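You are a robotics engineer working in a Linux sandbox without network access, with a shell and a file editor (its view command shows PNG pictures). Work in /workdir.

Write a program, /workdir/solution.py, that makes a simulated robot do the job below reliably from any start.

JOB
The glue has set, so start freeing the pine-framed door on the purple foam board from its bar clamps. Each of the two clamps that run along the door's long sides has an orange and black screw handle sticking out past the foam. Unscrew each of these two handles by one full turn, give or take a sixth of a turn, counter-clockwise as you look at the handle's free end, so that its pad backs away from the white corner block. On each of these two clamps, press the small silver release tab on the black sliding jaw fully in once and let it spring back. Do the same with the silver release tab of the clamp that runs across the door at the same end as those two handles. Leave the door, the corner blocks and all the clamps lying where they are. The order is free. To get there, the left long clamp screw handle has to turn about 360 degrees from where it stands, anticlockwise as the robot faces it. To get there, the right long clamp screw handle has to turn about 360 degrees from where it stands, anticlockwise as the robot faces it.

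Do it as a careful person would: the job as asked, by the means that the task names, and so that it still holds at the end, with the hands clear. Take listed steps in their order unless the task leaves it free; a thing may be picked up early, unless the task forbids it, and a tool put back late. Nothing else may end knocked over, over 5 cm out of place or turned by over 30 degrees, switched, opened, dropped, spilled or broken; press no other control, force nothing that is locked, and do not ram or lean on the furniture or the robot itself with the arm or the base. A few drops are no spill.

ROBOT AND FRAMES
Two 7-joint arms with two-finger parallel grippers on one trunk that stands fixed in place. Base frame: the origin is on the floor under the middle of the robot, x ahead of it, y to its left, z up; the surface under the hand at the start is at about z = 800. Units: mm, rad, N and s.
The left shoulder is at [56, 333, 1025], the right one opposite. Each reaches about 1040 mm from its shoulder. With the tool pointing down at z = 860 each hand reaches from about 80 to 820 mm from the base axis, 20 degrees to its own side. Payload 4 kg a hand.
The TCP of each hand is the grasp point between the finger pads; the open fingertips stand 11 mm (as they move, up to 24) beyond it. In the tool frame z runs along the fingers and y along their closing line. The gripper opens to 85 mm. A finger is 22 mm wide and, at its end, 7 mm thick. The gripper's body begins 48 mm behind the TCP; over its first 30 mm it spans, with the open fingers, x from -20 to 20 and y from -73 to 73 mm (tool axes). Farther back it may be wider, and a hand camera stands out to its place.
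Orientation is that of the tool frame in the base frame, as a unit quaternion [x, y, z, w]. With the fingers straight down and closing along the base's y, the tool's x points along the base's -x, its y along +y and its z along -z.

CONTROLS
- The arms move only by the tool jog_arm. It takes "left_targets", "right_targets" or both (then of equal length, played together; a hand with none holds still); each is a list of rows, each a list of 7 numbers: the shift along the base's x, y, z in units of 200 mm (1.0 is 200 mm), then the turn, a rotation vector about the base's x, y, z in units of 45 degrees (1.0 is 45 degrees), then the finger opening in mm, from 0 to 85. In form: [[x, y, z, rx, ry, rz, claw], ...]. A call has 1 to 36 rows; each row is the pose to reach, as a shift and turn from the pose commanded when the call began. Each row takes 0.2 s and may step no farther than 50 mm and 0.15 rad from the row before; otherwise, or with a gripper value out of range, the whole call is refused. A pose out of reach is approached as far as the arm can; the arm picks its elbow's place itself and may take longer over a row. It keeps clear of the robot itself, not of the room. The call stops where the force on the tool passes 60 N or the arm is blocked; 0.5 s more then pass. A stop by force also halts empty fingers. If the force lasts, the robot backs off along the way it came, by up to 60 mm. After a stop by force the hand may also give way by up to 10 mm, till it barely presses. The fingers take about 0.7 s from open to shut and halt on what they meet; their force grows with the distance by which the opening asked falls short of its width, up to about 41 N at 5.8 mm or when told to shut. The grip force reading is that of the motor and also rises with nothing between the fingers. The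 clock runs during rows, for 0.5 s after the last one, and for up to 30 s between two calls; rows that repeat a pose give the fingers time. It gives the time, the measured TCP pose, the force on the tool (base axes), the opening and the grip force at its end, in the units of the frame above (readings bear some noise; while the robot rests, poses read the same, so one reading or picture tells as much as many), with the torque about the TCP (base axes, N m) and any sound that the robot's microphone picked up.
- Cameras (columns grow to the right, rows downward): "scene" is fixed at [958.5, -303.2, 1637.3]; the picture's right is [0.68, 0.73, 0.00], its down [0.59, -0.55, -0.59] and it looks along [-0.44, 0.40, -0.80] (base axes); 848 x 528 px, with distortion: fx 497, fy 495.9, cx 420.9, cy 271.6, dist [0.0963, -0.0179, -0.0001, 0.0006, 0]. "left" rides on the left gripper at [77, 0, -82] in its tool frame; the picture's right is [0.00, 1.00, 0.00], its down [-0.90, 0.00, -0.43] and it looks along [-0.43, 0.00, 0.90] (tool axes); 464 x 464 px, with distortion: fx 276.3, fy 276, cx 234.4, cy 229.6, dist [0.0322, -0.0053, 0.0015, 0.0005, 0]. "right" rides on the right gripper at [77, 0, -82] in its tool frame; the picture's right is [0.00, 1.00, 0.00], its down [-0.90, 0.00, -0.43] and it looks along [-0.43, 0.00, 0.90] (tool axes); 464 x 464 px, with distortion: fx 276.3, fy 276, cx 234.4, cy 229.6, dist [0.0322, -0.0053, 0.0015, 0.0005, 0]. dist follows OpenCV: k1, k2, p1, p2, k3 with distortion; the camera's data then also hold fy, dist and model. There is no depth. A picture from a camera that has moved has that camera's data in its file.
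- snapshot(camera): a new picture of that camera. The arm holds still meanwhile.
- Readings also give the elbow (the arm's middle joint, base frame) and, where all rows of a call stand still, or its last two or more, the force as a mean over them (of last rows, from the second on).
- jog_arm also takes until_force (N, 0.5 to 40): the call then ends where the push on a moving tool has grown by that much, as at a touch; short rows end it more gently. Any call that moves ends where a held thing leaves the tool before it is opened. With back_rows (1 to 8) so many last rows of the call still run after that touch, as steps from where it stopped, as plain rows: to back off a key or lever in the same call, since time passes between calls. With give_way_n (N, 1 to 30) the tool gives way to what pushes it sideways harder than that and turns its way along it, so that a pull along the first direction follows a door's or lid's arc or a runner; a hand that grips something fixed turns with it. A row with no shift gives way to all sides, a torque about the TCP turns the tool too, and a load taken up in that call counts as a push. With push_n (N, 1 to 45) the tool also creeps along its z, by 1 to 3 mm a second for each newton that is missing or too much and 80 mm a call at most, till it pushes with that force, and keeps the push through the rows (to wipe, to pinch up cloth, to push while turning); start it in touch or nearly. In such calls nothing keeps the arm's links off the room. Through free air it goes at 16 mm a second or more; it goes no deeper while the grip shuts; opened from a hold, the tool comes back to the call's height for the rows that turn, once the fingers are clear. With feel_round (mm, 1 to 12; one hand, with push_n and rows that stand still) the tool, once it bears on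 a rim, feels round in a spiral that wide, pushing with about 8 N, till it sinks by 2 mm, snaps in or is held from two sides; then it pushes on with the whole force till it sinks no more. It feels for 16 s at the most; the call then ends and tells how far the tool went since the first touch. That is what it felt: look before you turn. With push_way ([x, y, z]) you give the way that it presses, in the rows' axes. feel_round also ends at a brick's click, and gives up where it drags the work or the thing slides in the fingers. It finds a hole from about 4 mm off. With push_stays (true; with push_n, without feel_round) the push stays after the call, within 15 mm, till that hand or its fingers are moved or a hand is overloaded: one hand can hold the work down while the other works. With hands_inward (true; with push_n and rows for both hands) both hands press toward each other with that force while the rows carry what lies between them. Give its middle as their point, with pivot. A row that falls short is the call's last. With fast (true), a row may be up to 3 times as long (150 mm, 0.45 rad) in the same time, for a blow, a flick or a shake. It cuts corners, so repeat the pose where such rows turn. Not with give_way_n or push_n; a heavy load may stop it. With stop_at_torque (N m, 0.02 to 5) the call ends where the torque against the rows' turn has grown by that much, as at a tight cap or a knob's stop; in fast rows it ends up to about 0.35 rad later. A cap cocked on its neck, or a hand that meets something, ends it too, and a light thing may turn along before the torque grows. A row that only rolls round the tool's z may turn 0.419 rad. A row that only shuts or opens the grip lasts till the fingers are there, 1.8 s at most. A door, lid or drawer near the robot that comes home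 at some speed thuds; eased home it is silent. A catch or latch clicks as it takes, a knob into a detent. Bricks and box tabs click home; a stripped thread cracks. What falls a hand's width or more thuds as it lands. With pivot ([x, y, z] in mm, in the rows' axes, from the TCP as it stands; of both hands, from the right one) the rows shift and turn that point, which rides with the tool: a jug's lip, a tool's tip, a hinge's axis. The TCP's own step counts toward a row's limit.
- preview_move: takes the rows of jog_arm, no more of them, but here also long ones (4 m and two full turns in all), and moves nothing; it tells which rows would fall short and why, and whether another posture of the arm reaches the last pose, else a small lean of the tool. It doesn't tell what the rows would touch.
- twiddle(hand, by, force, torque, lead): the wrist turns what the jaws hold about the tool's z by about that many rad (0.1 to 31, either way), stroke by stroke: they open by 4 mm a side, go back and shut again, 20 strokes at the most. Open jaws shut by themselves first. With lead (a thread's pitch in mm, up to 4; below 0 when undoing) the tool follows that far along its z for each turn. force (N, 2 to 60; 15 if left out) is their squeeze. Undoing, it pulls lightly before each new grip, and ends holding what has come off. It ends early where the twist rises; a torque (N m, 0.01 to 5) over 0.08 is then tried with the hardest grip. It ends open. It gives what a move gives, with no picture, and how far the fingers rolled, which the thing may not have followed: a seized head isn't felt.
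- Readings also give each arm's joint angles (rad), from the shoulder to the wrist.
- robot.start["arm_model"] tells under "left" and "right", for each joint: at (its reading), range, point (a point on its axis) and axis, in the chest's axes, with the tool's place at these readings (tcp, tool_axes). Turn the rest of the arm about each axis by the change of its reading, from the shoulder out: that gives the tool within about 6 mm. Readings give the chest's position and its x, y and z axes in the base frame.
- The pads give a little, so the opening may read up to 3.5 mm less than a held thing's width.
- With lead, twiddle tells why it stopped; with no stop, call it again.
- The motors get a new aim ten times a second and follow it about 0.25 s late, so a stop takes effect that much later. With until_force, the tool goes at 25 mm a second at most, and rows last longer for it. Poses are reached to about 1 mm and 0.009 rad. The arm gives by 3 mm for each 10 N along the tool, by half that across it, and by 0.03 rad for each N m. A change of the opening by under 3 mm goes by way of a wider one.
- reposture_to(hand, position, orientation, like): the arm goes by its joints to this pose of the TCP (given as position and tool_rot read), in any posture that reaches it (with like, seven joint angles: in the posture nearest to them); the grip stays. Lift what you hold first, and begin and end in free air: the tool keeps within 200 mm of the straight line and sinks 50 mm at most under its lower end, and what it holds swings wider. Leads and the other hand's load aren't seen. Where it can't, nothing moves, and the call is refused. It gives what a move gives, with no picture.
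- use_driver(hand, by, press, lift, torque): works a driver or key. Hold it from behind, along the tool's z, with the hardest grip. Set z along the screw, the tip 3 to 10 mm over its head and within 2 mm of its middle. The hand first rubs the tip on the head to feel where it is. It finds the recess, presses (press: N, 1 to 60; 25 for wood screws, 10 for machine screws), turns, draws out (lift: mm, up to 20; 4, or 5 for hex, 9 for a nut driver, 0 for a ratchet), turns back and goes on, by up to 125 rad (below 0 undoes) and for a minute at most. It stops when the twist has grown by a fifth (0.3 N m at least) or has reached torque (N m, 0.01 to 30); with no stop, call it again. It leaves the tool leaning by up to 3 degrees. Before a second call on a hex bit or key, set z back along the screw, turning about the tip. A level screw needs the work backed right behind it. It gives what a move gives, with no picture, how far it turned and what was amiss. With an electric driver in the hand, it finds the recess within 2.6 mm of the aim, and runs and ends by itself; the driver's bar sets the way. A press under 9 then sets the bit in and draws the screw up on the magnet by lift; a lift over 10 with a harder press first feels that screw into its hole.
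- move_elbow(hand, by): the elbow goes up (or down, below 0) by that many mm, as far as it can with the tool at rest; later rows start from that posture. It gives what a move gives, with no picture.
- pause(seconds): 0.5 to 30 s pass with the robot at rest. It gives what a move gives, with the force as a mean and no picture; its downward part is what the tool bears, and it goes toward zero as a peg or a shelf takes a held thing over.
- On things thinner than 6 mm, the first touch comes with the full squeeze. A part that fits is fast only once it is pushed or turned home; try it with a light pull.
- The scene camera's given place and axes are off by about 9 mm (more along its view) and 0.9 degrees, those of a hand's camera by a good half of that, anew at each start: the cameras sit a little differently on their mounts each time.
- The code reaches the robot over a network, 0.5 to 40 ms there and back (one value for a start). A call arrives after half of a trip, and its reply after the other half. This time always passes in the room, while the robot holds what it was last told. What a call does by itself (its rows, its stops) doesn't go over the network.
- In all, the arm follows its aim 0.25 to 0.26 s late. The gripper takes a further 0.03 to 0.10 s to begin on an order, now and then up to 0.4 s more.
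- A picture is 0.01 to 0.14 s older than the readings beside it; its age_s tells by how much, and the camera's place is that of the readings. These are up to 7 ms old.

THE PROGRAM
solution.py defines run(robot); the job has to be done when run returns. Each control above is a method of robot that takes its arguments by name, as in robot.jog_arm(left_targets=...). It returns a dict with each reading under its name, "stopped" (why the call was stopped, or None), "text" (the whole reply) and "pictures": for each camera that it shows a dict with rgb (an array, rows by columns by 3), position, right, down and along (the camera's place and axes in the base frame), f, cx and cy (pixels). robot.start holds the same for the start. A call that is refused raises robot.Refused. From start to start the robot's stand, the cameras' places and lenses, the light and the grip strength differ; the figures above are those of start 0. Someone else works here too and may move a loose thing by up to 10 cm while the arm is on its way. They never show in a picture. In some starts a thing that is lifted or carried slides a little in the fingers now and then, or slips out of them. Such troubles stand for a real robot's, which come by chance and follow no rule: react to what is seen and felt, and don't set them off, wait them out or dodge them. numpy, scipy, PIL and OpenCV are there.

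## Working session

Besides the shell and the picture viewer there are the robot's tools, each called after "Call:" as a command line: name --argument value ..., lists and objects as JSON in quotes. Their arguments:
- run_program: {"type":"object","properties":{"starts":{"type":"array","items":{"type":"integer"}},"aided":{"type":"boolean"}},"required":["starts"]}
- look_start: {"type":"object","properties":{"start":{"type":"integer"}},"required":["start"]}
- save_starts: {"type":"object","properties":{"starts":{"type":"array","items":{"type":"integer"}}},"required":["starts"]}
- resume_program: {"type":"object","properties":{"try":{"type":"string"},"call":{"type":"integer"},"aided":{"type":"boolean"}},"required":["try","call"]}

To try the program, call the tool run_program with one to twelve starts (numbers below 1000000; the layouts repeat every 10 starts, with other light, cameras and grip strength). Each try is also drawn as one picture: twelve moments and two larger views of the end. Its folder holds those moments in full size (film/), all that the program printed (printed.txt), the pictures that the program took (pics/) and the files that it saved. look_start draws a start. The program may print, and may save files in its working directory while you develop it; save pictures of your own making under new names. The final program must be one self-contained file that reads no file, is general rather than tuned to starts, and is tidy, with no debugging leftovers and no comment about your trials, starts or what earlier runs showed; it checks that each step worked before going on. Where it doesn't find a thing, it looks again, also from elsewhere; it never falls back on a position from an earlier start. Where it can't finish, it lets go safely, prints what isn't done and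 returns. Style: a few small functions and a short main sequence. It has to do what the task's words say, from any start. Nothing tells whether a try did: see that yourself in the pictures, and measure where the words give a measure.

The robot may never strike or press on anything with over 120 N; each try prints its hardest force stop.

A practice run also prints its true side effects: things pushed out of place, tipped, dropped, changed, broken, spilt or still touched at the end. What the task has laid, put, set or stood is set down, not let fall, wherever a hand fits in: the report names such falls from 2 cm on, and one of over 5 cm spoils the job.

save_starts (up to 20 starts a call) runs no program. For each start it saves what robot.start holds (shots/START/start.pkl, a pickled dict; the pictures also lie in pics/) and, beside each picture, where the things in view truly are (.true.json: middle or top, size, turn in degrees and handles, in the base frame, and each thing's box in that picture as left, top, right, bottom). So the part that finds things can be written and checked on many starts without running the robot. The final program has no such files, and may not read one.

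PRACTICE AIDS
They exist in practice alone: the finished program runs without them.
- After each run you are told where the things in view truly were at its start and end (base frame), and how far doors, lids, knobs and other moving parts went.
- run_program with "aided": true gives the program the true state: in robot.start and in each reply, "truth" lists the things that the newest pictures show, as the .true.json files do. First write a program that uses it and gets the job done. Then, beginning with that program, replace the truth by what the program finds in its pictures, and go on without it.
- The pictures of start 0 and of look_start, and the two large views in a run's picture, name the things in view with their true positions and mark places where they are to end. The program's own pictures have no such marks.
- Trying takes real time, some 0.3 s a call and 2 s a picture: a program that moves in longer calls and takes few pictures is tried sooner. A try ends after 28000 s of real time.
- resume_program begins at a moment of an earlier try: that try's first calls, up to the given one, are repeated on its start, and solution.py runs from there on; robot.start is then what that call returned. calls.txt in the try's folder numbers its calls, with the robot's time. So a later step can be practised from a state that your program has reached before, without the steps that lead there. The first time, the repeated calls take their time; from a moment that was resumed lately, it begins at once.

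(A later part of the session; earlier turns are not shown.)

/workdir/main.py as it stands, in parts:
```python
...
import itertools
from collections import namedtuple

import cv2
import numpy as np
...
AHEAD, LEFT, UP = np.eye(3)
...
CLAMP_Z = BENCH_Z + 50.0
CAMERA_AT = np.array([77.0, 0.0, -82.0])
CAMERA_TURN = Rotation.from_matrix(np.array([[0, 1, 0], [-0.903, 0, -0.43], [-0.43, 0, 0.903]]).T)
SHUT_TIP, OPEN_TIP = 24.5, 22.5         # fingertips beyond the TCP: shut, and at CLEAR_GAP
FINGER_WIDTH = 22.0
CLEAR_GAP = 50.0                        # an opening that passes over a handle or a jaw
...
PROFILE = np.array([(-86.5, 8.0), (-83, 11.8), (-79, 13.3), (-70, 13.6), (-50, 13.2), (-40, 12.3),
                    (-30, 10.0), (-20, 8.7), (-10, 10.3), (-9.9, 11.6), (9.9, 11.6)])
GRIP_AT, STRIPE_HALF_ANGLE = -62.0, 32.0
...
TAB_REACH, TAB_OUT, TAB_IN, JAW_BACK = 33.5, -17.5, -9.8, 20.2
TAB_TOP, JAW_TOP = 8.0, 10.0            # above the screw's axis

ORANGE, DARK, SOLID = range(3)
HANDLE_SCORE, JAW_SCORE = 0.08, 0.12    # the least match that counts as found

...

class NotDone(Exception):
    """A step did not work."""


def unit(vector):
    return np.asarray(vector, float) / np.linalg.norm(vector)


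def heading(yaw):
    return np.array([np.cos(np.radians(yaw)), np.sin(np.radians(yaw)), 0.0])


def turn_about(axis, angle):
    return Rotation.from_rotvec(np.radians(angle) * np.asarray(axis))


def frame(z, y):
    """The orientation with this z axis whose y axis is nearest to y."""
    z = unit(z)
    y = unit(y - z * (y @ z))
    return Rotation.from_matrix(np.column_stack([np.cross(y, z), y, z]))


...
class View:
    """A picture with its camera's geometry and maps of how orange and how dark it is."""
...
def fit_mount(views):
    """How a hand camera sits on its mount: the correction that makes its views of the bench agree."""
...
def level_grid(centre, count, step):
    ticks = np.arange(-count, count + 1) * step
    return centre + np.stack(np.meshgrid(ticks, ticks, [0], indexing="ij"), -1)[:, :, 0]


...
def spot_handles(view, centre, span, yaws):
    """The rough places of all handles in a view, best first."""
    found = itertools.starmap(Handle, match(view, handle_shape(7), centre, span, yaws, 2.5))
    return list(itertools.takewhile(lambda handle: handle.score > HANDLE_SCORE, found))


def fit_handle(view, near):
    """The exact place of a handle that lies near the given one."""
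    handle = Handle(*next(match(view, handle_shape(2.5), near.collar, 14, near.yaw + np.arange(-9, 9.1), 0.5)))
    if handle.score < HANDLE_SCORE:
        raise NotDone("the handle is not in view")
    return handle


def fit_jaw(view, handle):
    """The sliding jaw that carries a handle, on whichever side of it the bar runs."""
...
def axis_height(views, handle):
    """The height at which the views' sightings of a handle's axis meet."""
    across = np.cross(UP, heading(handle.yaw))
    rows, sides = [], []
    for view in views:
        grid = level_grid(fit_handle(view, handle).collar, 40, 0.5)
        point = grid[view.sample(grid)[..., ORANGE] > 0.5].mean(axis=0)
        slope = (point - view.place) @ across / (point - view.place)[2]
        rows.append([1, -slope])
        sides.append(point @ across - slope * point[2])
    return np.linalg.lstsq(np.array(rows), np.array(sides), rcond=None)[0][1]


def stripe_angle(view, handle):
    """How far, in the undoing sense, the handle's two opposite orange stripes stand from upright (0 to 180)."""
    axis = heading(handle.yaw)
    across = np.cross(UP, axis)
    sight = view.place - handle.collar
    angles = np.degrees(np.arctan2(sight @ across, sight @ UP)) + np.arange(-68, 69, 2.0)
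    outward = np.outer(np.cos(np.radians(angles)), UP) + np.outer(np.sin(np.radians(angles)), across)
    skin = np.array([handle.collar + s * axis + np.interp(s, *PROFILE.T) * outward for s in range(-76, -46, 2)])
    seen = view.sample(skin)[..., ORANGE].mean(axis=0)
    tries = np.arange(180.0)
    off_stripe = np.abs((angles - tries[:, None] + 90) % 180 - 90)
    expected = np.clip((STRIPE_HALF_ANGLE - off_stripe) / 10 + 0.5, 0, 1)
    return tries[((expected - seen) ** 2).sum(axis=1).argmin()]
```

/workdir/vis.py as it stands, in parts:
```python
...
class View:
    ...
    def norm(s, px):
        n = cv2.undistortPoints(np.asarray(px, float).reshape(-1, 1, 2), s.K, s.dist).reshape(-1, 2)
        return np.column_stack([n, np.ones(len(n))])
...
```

```bash
cd /workdir; python3 - <<'EOF'
s=open('main.py').read()
s=s.replace('''    return tries[((expected - seen) ** 2).sum(axis=1).argmin()]''','''    return tries[((expected - seen) ** 2 @ np.cos(np.radians(aside))).argmin()]''')
s=s.replace('''    angles = np.degrees(np.arctan2(sight @ across, sight @ UP)) + np.arange(-68, 69, 2.0)
''','''    aside = np.arange(-74, 75, 2.0)
    angles = np.degrees(np.arctan2(sight @ across, sight @ UP)) + aside
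''')
s=s.replace('''        grid = level_grid(fit_handle(view, handle).collar, 40, 0.5)
''','''        grid = level_grid(fit_handle(view, handle).collar, 40, 0.5)
''')
s=s.replace('HANDLE_SCORE, JAW_SCORE = 0.08, 0.12 ','HANDLE_SCORE, JAW_SCORE = 0.07, 0.15 ')
s=s.replace('''class NotDone(Exception):
    """A step did not work."""
''','''class NotDone(Exception):
    """A step did not work; it may after a new look."""


class Stuck(NotDone):
    """A part does not move as it should, and must not be tried again."""


@dataclass
class Clamp:
    """What is known of a clamp, and how far its screw has been undone."""
    handle: Handle
    jaw: Jaw = None
    stripe: float = None
    undone: float = 0.0
''')
s=s.replace('from collections import namedtuple\n','from collections import namedtuple\nfrom dataclasses import dataclass\n')
s+='''

# ---------------------------------------------------------------- moving

class Arm:
    """One arm with its hand and camera. A pose is the TCP's place and the tool's orientation."""

    def __init__(self, robot, name):
        self.robot, self.name, self.side = robot, name, 1 if name == "left" else -1
        self.claw, self.mount, self.clicks = 85.0, None, 0
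        model = robot.start["arm_model"][name]
        _, shoulder, _, elbow, _, wrist, _ = np.array(model["point"])
        self.shoulder = robot.start["chest position"] + shoulder @ robot.start["chest axes"]
        self.span = np.linalg.norm(elbow - shoulder) + np.linalg.norm(wrist - elbow)
        self.hand_length = np.linalg.norm(model["tcp"] - wrist)
        self.note(robot.start)

    def note(self, reply):
        self.place = np.array(reply[self.name + "_position"], float)
        self.turn = Rotation.from_quat(reply[self.name + "_tool_rot"])
        self.force = np.array(reply[self.name + "_force"], float)
        self.opening, self.squeeze = reply[self.name + "_opening"], reply[self.name + "_grip_force"]
        self.clicks += str(reply.get("heard", "")).count("click")
        self.stopped = reply["stopped"]

    def reaches(self, place, turn):
        """Whether the pose leaves the elbow comfortably bent."""
        return np.linalg.norm(place - turn.apply([0, 0, self.hand_length]) - self.shoulder) < self.span - 40

    def least_pitch(self, poses_at, least):
        """The smallest forward pitch of the hand with which it reaches all of poses_at(pitch)."""
        for pitch in range(least, 41):
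            if all(self.reaches(*pose) for pose in poses_at(pitch)):
                return pitch
        raise NotDone("it is out of reach")

    def follow(self, poses, claws=None, **stops):
        """Run through the poses, one a row, and come to rest at the last."""
        claws = claws or [self.claw] * len(poses)
        rows = [[*(place - self.place) / 200, *(turn * self.turn.inv()).as_rotvec() / (np.pi / 4), claw]
                for (place, turn), claw in zip(poses, claws)]
        self.claw = claws[-1]
        self.note(self.robot.jog_arm(**{self.name + "_targets": np.array(rows + rows[-1:] * 2).tolist()}, **stops))

    def line(self, place, turn, step=40.0, **stops):
        shift, swing = place - self.place, (turn * self.turn.inv()).as_rotvec()
        count = min(int(max(np.linalg.norm(shift) / step, np.linalg.norm(swing) / 0.13)) + 1, 34)
        self.follow([(self.place + share * shift, Rotation.from_rotvec(share * swing) * self.turn)
                     for share in np.arange(1, count + 1) / count], **stops)

    def go(self, place, turn, within=8.0, **how):
        """Move straight to a pose, correct what is missing, and check that the hand got there."""
        for _ in range(3):
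            self.line(place, turn, **how)
            if self.stopped:
                raise NotDone("the hand met something on its way")
            if np.linalg.norm(place - self.place) < within:
                return
        if np.linalg.norm(place - self.place) > within + 2:
            raise NotDone("the hand fell short of its aim")

    def lower_to(self, place, turn):
        """Come down gently from above, stopping at any touch."""
        self.go(place + 45 * UP, turn, within=2)
        self.go(place, turn, within=1, step=5, until_force=6)

    def grip(self, claw):
        self.follow([(self.place, self.turn)], [claw])

    def rise(self):
        self.line(self.place + 80 * UP, self.turn, step=20)

    def let_go(self):
        """Open a hand that holds something, and lift it clear."""
        if self.opening > 5 and self.claw < CLEAR_GAP:
            self.grip(CLEAR_GAP)
        self.rise()

    def park(self):
        """Wait high up at the arm's own side, the camera outward and the wrist in the middle of its range."""
        turn = frame(turn_about(LEFT, -10).apply(-UP), -LEFT)
        self.note(self.robot.reposture_to(hand=self.name, position=[420.0, self.side * 480.0, CLAMP_Z + 200],
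                                          orientation=turn.as_quat().tolist(),
                                          like=[-0.4, 0.3, 0.0, 1.6, 0.0, 1.1, 0.0]))

    def snapshot(self):
        picture = self.robot.snapshot(camera=self.name)["pictures"][self.name]
        return View(picture) if self.mount is None else View(picture, self.mount)

    def look(self, target, distance, slant=np.zeros(3), spin=0.0):
        """A view of target from above, slanted by a rotation vector as far as the arm reaches."""
        for share, pitch in [(1, 0), (2 / 3, 0), (1 / 3, 0), (0, 0), (0, 15), (0, 30)]:
            tilt = Rotation.from_rotvec(np.radians(share * slant - pitch * LEFT))
            camera = tilt * frame(-UP, heading(spin)) * turn_about(UP, 90 * (1 + 0))
            turn = camera * CAMERA_TURN.inv()
            place = target - camera.apply([0, 0, distance]) - turn.apply(CAMERA_AT)
            if self.reaches(place, turn):
                self.claw = 85.0
                self.go(place, turn)
                return self.snapshot()
        raise NotDone("it cannot be looked at from nearby")


# ---------------------------------------------------------------- finding

def best_pair(handles):
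    """The two best-matching handles that lie side by side, the left one first; or None."""
    def side_by_side(left, right):
        axis, gap = heading((left.yaw + right.yaw) / 2), left.collar - right.collar
        return abs(left.yaw - right.yaw) <= 25 and abs(gap @ axis) < 100 and 150 < gap @ np.cross(UP, axis) < 700

    pairs = [pair for pair in itertools.permutations(handles, 2) if side_by_side(*pair)]
    return max(pairs, key=lambda pair: pair[0].score * pair[1].score, default=None)


def overviews(robot, arms):
    """Views of the bench: the scene camera's first, then the hand cameras' from several places."""
    yield View(robot.snapshot(camera="scene")["pictures"]["scene"])
    for (ahead, aside), arm in itertools.product([(650, 150), (650, 380), (830, 150), (480, 150)], arms):
        view = arm.look(np.array([ahead, arm.side * aside, CLAMP_Z]), 330)
        arm.park()
        yield view


def find_long_handles(robot, arms):
    """The rough places of the two handles whose free ends point at the robot."""
    handles = []
    for view in overviews(robot, arms):
        handles += spot_handles(view, np.array([700.0, 0.0, CLAMP_Z]), 600, np.arange(-40, 41, 10))
        if pair := best_pair(handles):
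            return pair
    raise NotDone("the handles of the long clamps are nowhere in view")


def find_cross_handle(arms, clamps):
    """The rough place of the crosswise handle at one of the near corners, with the arm on that side."""
    for (distance, slant), (arm, clamp) in itertools.product([(260, 0), (330, 20)], zip(arms, clamps)):
        axis = heading(clamp.handle.yaw)
        corner = clamp.handle.collar + 130 * (axis + arm.side * np.cross(UP, axis))
        view = arm.look(corner, distance, -slant * LEFT)
        handles = spot_handles(view, corner, 130, clamp.handle.yaw - arm.side * 90 + np.arange(-30, 31, 10))
        if handles:
            return arm, handles[0]
        arm.park()
    raise NotDone("the handle of the cross clamp is nowhere in view")


def spot_again(arm, near):
    """Look for a handle where it was last seen, then from higher up."""
    for distance in (260, 340):
        view = arm.look(near.collar, distance)
        handles = spot_handles(view, near.collar, distance / 2, near.yaw + np.arange(-30, 31, 10))
        if handles:
            return view, handles[0]
    raise NotDone("the handle is not where it was seen")


def measure(arm, clamp):
    """Fix a clamp's handle and jaw from close by; the first time, calibrate the arm's camera too."""
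    view, handle = spot_again(arm, clamp.handle)
    axis = heading(handle.yaw)
    views = [view] + [arm.look(handle.collar, 230, slant * axis) for slant in (28, -28)]
    if arm.mount is None:
        spun = [arm.look(handle.collar - 70 * axis, 240, -15 * LEFT, spin) for spin in (70, -70)]
        arm.mount = fit_mount(views + spun)
    height = axis_height(views, handle)
    if abs(height - CLAMP_Z) > 40:
        raise NotDone("the views of the handle do not agree")
    handle = fit_handle(view, handle._replace(collar=np.append(handle.collar[:2], height)))
    jaw = fit_jaw(view, handle)
    view = arm.look(jaw.middle - 15 * jaw.along + 20 * jaw.inward, 185)
    clamp.handle, clamp.jaw = handle, fit_jaw(view, handle)


# ---------------------------------------------------------------- the steps

def pitched(pitch, toward):
    """The downward direction, tilted by pitch toward a level one."""
    return np.sin(np.radians(pitch)) * toward - np.cos(np.radians(pitch)) * UP


def pinch_tab(arm, clamp):
    """Squeeze the tab against the jaw's own arm, so that the jaw does not slide on its bar."""
    jaw = clamp.jaw
    between = jaw.middle + TAB_REACH * jaw.inward + (TAB_OUT + JAW_BACK) / 2 * jaw.along

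    def pose(pitch):
        down = pitched(pitch, jaw.along)
        return between + (7 - OPEN_TIP) * down, frame(down, jaw.along)

    place, turn = pose(arm.least_pitch(lambda pitch: [pose(pitch)], 0))
    slack, tight = JAW_BACK - TAB_OUT, JAW_BACK - TAB_IN

    def work_fingers(claws):
        """The hand shifts with the fingers, a row ahead of them, so that the far one stays put."""
        shifts = [(slack - np.clip(claw, tight, slack)) / 2 for claw in claws[1:] + claws[-1:]]
        arm.follow([(place + shift * jaw.along, turn) for shift in shifts], claws)

    arm.claw = CLEAR_GAP
    arm.lower_to(place, turn)
    work_fingers([slack + 7, slack + 2, slack - 2, tight + 1, tight - 3, tight - 6])
    pressed = abs(arm.opening - tight) < 2.5 and arm.squeeze > 15
    print("DBG pinch", arm.opening, arm.squeeze, arm.force, arm.clicks, arm.place - place)
    work_fingers([tight - 2, tight + 1.5, slack - 3])
    sprung = arm.squeeze > 2
    print("DBG ease", arm.opening, arm.squeeze, arm.force, arm.clicks, arm.place - place)
    work_fingers([slack + 1, slack + 5, CLEAR_GAP])
    if not pressed:
        raise NotDone("the fingers did not close on the tab")
    if not sprung:
        raise Stuck("the tab did not spring back")
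    arm.rise()


def push_tab(arm, clamp):
    """Push the tab in with the side of the shut fingers, where no finger fits behind the jaw."""
    jaw = clamp.jaw
    beside = jaw.middle + TAB_REACH * jaw.inward + (TAB_OUT - 5 - FINGER_WIDTH / 2) * jaw.along + TAB_TOP * UP

    def pose(pitch):
        down = pitched(pitch, jaw.inward)
        return beside + (12 - SHUT_TIP) * down, frame(down, jaw.inward)

    place, turn = pose(arm.least_pitch(lambda pitch: [pose(pitch)], 0))

    def past_stop():
        return (arm.place - place) @ jaw.along - (5 + TAB_IN - TAB_OUT)

    def push():
        return -arm.force @ jaw.along

    arm.claw = 0.0
    arm.lower_to(place, turn)
    clicks = arm.clicks
    for _ in range(12):
        if push() > TAB_FORCE or past_stop() > 6:
            break
        arm.line(arm.place + np.clip(-past_stop(), 2, 14) * jaw.along, arm.turn, step=1.5, until_force=TAB_FORCE)
        print("DBG push", past_stop(), arm.force, arm.clicks, arm.stopped, arm.place - place)
    pressed = arm.clicks > clicks and push() > 0.75 * TAB_FORCE and past_stop() > -2
    sprung = False
    for _ in range(12):
        if push() < 2:
            break
        arm.line(arm.place - 4 * jaw.along, arm.turn, step=2)
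        sprung |= push() > 2 and past_stop() < 0
        print("DBG back", past_stop(), arm.force, arm.clicks)
    arm.go(place, turn, within=2, step=3)
    if not pressed:
        raise NotDone("the tab did not click home")
    if not sprung:
        raise Stuck("the tab did not spring back")
    arm.rise()


def swing(arm, pose, start, end):
    """Carry the hand round the screw's axis from one lean to another."""
    arm.follow([pose(lean) for lean in np.linspace(start, end, int(abs(end - start) / 7) + 2)[1:]], until_force=25)
    if arm.stopped:
        raise NotDone("the hand met something while it swung")


def stroke(arm, pose, start, end):
    """Take the handle at one lean, turn it to another, let go and come upright again."""
    swing(arm, pose, 0, start)
    arm.grip(0.0)
    if abs(arm.opening - 2 * np.interp(GRIP_AT, *PROFILE.T)) > 5:
        raise NotDone("the fingers did not close on the handle")
    print("DBG grip", arm.opening, arm.force, end=" ")
    swing(arm, pose, start, end)
    print(arm.force)
    arm.grip(CLEAR_GAP)
    swing(arm, pose, end, 0)


def track_turn(arm, clamp, stroke_made):
    """Add to the clamp's count how far its stripes have come round since the last look."""
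    view = arm.snapshot()
    handle = fit_handle(view, clamp.handle)
    stripe = stripe_angle(view, handle)
    if clamp.stripe is not None:
        clamp.undone += (stripe - clamp.stripe - stroke_made / 2 + 90) % 180 - 90 + stroke_made / 2
    clamp.stripe = stripe
    print("DBG undone", clamp.undone, stripe, handle.collar - clamp.handle.collar, handle.yaw, round(handle.score, 2))


def unscrew(arm, clamp):
    """Undo the screw by one turn, in strokes that lean away from the clamp's bar."""
    clamp.handle = fit_handle(arm.look(clamp.handle.collar - 25 * clamp.jaw.along, 200), clamp.handle)
    axis = heading(clamp.handle.yaw)
    across = np.cross(UP, axis)
    leans = sorted(np.sign(clamp.jaw.inward @ across) * np.array([-10, STROKE - 10]))

    def pose_at(lean, pitch):
        turn = turn_about(-axis, lean) * frame(pitched(pitch, axis), -across)
        return clamp.handle.collar + GRIP_AT * axis - turn.apply([0, 0, 10]), turn

    pose = partial(pose_at, pitch=arm.least_pitch(lambda pitch: [pose_at(lean, pitch) for lean in leans], 18))
    arm.claw = CLEAR_GAP
    arm.lower_to(*pose(0))
    track_turn(arm, clamp, STROKE)
    idle = 0
    while abs(360 - clamp.undone) > 12:
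        before, amount = clamp.undone, np.clip(360 - clamp.undone, -STROKE, STROKE)
        start = leans[0] if amount > 0 else leans[1]
        stroke(arm, pose, start, start + amount)
        track_turn(arm, clamp, amount)
        idle += (clamp.undone - before) / amount < 0.3
        if idle > 3:
            raise Stuck(f"the handle does not follow the hand beyond {clamp.undone:.0f} degrees")
    arm.rise()


def attempt(step, arm, clamp):
    """Do a step; where it fails, let go, measure the clamp anew and try again. Tells whether it worked."""
    for _ in range(3):
        try:
            if clamp.jaw is None:
                measure(arm, clamp)
                print("DBG", arm.name, clamp.handle, clamp.jaw)
            step(arm, clamp)
            return True
        except (NotDone, arm.robot.Refused) as trouble:
            print(f"{arm.name} hand, {step.__name__.replace('_', ' ')}: {trouble}")
            arm.let_go()
            clamp.jaw = None
            if isinstance(trouble, Stuck):
                break
    return False


def run(robot):
    np.set_printoptions(precision=1, suppress=True)  # DBG
    arms = [Arm(robot, "left"), Arm(robot, "right")]
    done = dict.fromkeys(["left tab", "left handle", "right tab", "right handle", "cross tab"], False)
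    try:
        for arm in arms:
            arm.park()
        clamps = [Clamp(handle) for handle in find_long_handles(robot, arms)]
        for arm, clamp in zip(arms, clamps):
            done[arm.name + " tab"] = attempt(pinch_tab, arm, clamp)
            done[arm.name + " handle"] = attempt(unscrew, arm, clamp)
            arm.park()
        arm, handle = find_cross_handle(arms[::-1], clamps[::-1])
        done["cross tab"] = attempt(push_tab, arm, Clamp(handle))
        arm.park()
    except (NotDone, robot.Refused) as trouble:
        print("Stopped:", trouble)
    missing = [part for part in done if not done[part]]
    print("Not done: " + ", ".join(missing) if missing else "Both handles are undone and all three tabs pressed.")
'''
s=s.replace('''            camera = tilt * frame(-UP, heading(spin)) * turn_about(UP, 90 * (1 + 0))
''','''            camera = tilt * frame(-UP, -heading(spin))
''')
s=s.replace('from dataclasses import dataclass\n','from dataclasses import dataclass\nfrom functools import partial\n')
s=s.replace('''TAB_TOP, JAW_TOP = 8.0, 10.0            # above the screw's axis
''','''TAB_TOP, JAW_TOP = 8.0, 10.0            # above the screw's axis
TAB_FORCE = 13.0                        # a little more than the tab's spring takes
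STROKE = 60.0
''')
open('main.py','w').write(s)
EOF
python3 -c "
from main import *
c=frame(-UP,-heading(0)); print(c.as_matrix().round(2)); print((c*CAMERA_TURN.inv()).as_matrix().round(2))"; cp main.py solution.py
```

```text
[[ 0. -1.  0.]
 [-1.  0. -0.]
 [ 0.  0. -1.]]
[[ 0.9   0.    0.43]
 [ 0.   -1.    0.  ]
 [ 0.43  0.   -0.9 ]]
```

Call:
run_program --starts '[2]'

```text
start 2: the program ran to its end; ended at 291 s after 164 calls; force stops 0; side effects: none; picture: runs/006_start2/film.png
truly, at the start (base frame, mm): left long clamp screw handle middle [651.0, 182.0, 852.0], turned to 0.0 degrees (shut -3888.0, open 216.0); right long clamp screw handle middle [656.0, -127.0, 852.0], turned to -0.0 degrees (shut -3024.0, open 1080.0); left long clamp clutch tab middle [689.0, 217.0, 853.0], turned to -0.0 degrees (shut 0.0, open 9.0); right long clamp clutch tab middle [700.0, -177.0, 853.0], turned to -0.0 degrees (shut 0.0, open 9.0); near cross clamp clutch tab middle [795.0, -243.0, 837.0], turned to -0.0 degrees (shut 0.0, open 9.0); left long clamp sliding jaw middle [704.0, 234.0, 853.0], slid to 876.5 (shut 68.0, open 1000.0); pine scrap middle [590.0, -330.0, 809.0], turned -20.0 degrees; right long clamp sliding jaw middle [715.0, -192.0, 853.0], slid to 871.4 (shut 68.0, open 1000.0); left long clamp swivel pad middle [758.0, 176.0, 852.0], slid to 0.0 (shut -27.0, open 2.0); battery pack middle [525.0, -456.0, 826.0], turned -90.0 degrees; right long clamp swivel pad middle [762.0, -135.0, 852.0], slid to -0.0 (shut -21.0, open 8.0); near cross clamp sliding jaw middle [779.0, -228.0, 837.0], slid to 458.2 (shut 68.0, open 1000.0); corner block middle [834.0, 166.0, 838.0], turned -90.0 degrees; cordless driver middle [618.0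, -460.0, 826.0], turned -90.0 degrees; near cross clamp middle [799.0, -275.0, 837.0], turned -90.0 degrees; driver trigger middle [624.0, -472.0, 826.0], slid to -0.0 (shut 0.0, open 8.0)
truly, at the end (base frame, mm): left long clamp screw handle middle [654.0, 182.0, 852.0], turned to -355.3 degrees (shut -3888.0, open 216.0); right long clamp screw handle middle [657.0, -127.0, 852.0], turned to -353.0 degrees (shut -3024.0, open 1080.0); left long clamp clutch tab middle [694.0, 217.0, 853.0], turned to -0.0 degrees (shut 0.0, open 9.0); right long clamp clutch tab middle [704.0, -178.0, 853.0], turned to -0.0 degrees (shut 0.0, open 9.0); near cross clamp clutch tab middle [795.0, -241.0, 837.0], turned to -0.0 degrees (shut 0.0, open 9.0); battery pack middle [525.0, -456.0, 826.0], turned -90.0 degrees; steel nail middle [565.0, 610.0, 846.0], slid to 0.0 (shut -12.0, open 20.0); brass screw middle [555.0, -640.0, 850.0], turned to 0.0 degrees (shut -1800.0, open 2520.0); driver trigger middle [624.0, -472.0, 826.0], slid to -0.0 (shut 0.0, open 8.0); cordless driver middle [618.0, -460.0, 826.0], turned -90.0 degrees; pine scrap middle [590.0, -330.0, 809.0], turned -20.0 degrees; pine block with nails middle [565.0, 670.0, 819.0], turned -90.0 degrees; driver chuck middle [665.0, -541.0, 826.0], turned to 0.0 degrees (shut 0.0, open 360.0); pine block with screws middle [555.0, -700.0, 819.0], turned -90.0 degrees; driver direction switch middle [692.0, -437.0, 826.0], slid to 0.0 (shut 0.0, open 14.0); steel screw middle [555.0, -760.0, 850.0], turned to 0.0 degrees (shut -1800.0, open 2520.0)
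truly, parts that move: left long clamp screw handle turns from -3888 (shut) to 216 (open) degrees: 0 at the start, -355.3 to 0 on the way, -355.3 at the end; right long clamp screw handle turns from -3024 (shut) to 1080 (open) degrees: -0 at the start, -353 to 0.1 on the way, -353 at the end; left long clamp clutch tab turns from 0 (shut) to 9 (open) degrees: -0 at the start, -0 to 9 on the way, -0 at the end; right long clamp clutch tab turns from 0 (shut) to 9 (open) degrees: -0 at the start, -0 to 9 on the way, -0 at the end; near cross clamp clutch tab turns from 0 (shut) to 9 (open) degrees: -0 at the start, -0 to 9 on the way, -0 at the end; left long clamp sliding jaw slides from 68 (shut) to 1000 (open) mm: 876.5 at the start, 872.1 to 876.5 on the way, 872.1 at the end; right long clamp sliding jaw slides from 68 (shut) to 1000 (open) mm: 871.4 at the start, 868.3 to 871.6 on the way, 868.3 at the end; left long clamp swivel pad slides from -27 (shut) to 2 (open) mm: 0 at the start, -2.5 to 0 on the way, -2.5 at the end
1.4]
DBG undone 177.0 152.0 [ 1.5 -1.   0. ] -3.0 0.31
DBG grip 26.5 [ 0.1 -0.2 -0.1] [-0.8 -0.6  0.5]
DBG undone 233.0 28.0 [ 0.5 -2.   0. ] -3.0 0.33
DBG grip 26.5 [-0.6  0.3  0.6] [ 0.3  0.  -2. ]
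DBG undone 288.0 83.0 [ 0.5 -1.   0. ] -3.0 0.32
DBG grip 26.5 [-0.2 -0.6  0.2] [-1.1  1.2 -1.7]
DBG undone 355.0 150.0 [ 1.  -1.5  0. ] -3.0 0.32
DBG right Handle(collar=array([ 691., -130.,  854.]), yaw=np.float64(-4.0), score=np.float32(0.22479905)) Jaw(middle=array([ 711.8, -202.7,  854. ]), along=array([1., 0., 0.]), inward=array([-0.,  1.,  0.]), score=np.float32(0.4359997))
DBG pinch 29.2 22.3 [0.  0.1 2.2] 1 [ 4.2  0.4 -0.2]
DBG ease 36.3 5.0 [-1.1  0.5  1.6] 1 [ 0.8 -0.3 -0.6]
DBG undone 0.0 12.0 [-0.5  0.   0. ] -4.0 0.37
DBG grip 26.8 [-1.2 -0.5 -1.1] [0.  0.5 0.1]
DBG undone 55.0 67.0 [-0.5 -1.5  0. ] -4.0 0.38
DBG grip 26.3 [ 0.5 -0.1 -0.1] [-1.9 -0.9  0.9]
DBG undone 128.0 140.0 [-0.5 -1.5  0. ] -4.0 0.36
DBG grip 26.6 [-2.1 -1.7 -0.9] [-3.   0.1  0.6]
DBG undone 182.0 14.0 [ 0.5 -1.5  0. ] -4.0 0.39
DBG grip 26.2 [-0.1 -0.8  0.3] [1.  0.7 0.5]
DBG undone 234.0 66.0 [ 0.  -1.5  0. ] -4.0 0.37
DBG grip 26.4 [-0.7 -1.2  0.1] [-0.7 -0.5 -0.2]
DBG undone 309.0 141.0 [ 0.5 -1.   0. ] -4.0 0.35
DBG grip 26.4 [ 0.3 -1.8 -0.2] [ 0.8 -1.   0.3]
DBG undone 355.0 7.0 [ 1.  -1.5  0. ] -4.0 0.38
right hand, push tab: the handle is not in view
DBG right Handle(collar=array([ 836.6, -259.8,  834.1]), yaw=np.float64(90.0), score=np.float32(0.089943126)) Jaw(middle=array([ 768.6, -231.8,  834.1]), along=array([-0.,  1.,  0.]), inward=array([ 1.,  0., -0.]), score=np.float32(0.2362768))
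DBG push -5.188709532736558 [-0.9 -5.2  0.2] 1 None [-0.3  7.5  0.9]
DBG push -1.9926873895235744 [-0.2 -7.1  0.4] 2 None [-0.1 10.7  0.8]
DBG push -0.9963301756546414 [-1.  -7.9 -0.1] 2 None [ 0.1 11.7  0.9]
DBG push 0.30521706869240717 [ 0.  -9.7  0.7] 2 None [ 0. 13.  1.]
DBG push 1.4050495333644317 [-0.5 -9.7  0.5] 2 None [ 0.  14.1  1.1]
DBG push 1.6032738317519701 [ -2.2 -11.5   0.2] 2 None [ 0.1 14.3  1.1]
DBG push 1.8032433707832656 [ -0.7 -13.    0.8] 2 None [ 0.1 14.5  1.1]
DBG push 2.103197679330165 [ -2.7 -14.8   1. ] 2 None [ 0.1 14.8  1.1]
DBG back 2.201437208202073 [ -1.6 -11.8   1. ] 2
DBG back 0.9016352044987812 [-0.7 -7.8  0.6] 2
DBG back -1.1015506671014599 [-1.1 -6.5  0.7] 2
DBG back -4.294082329027015 [-0.1 -4.5 -0.8] 2
DBG back -5.892093400633478 [ 1.  -3.1 -0.3] 2
DBG back -6.700697759977245 [0.9 0.  0.4] 2
Both handles are undone and all three tabs pressed.
```

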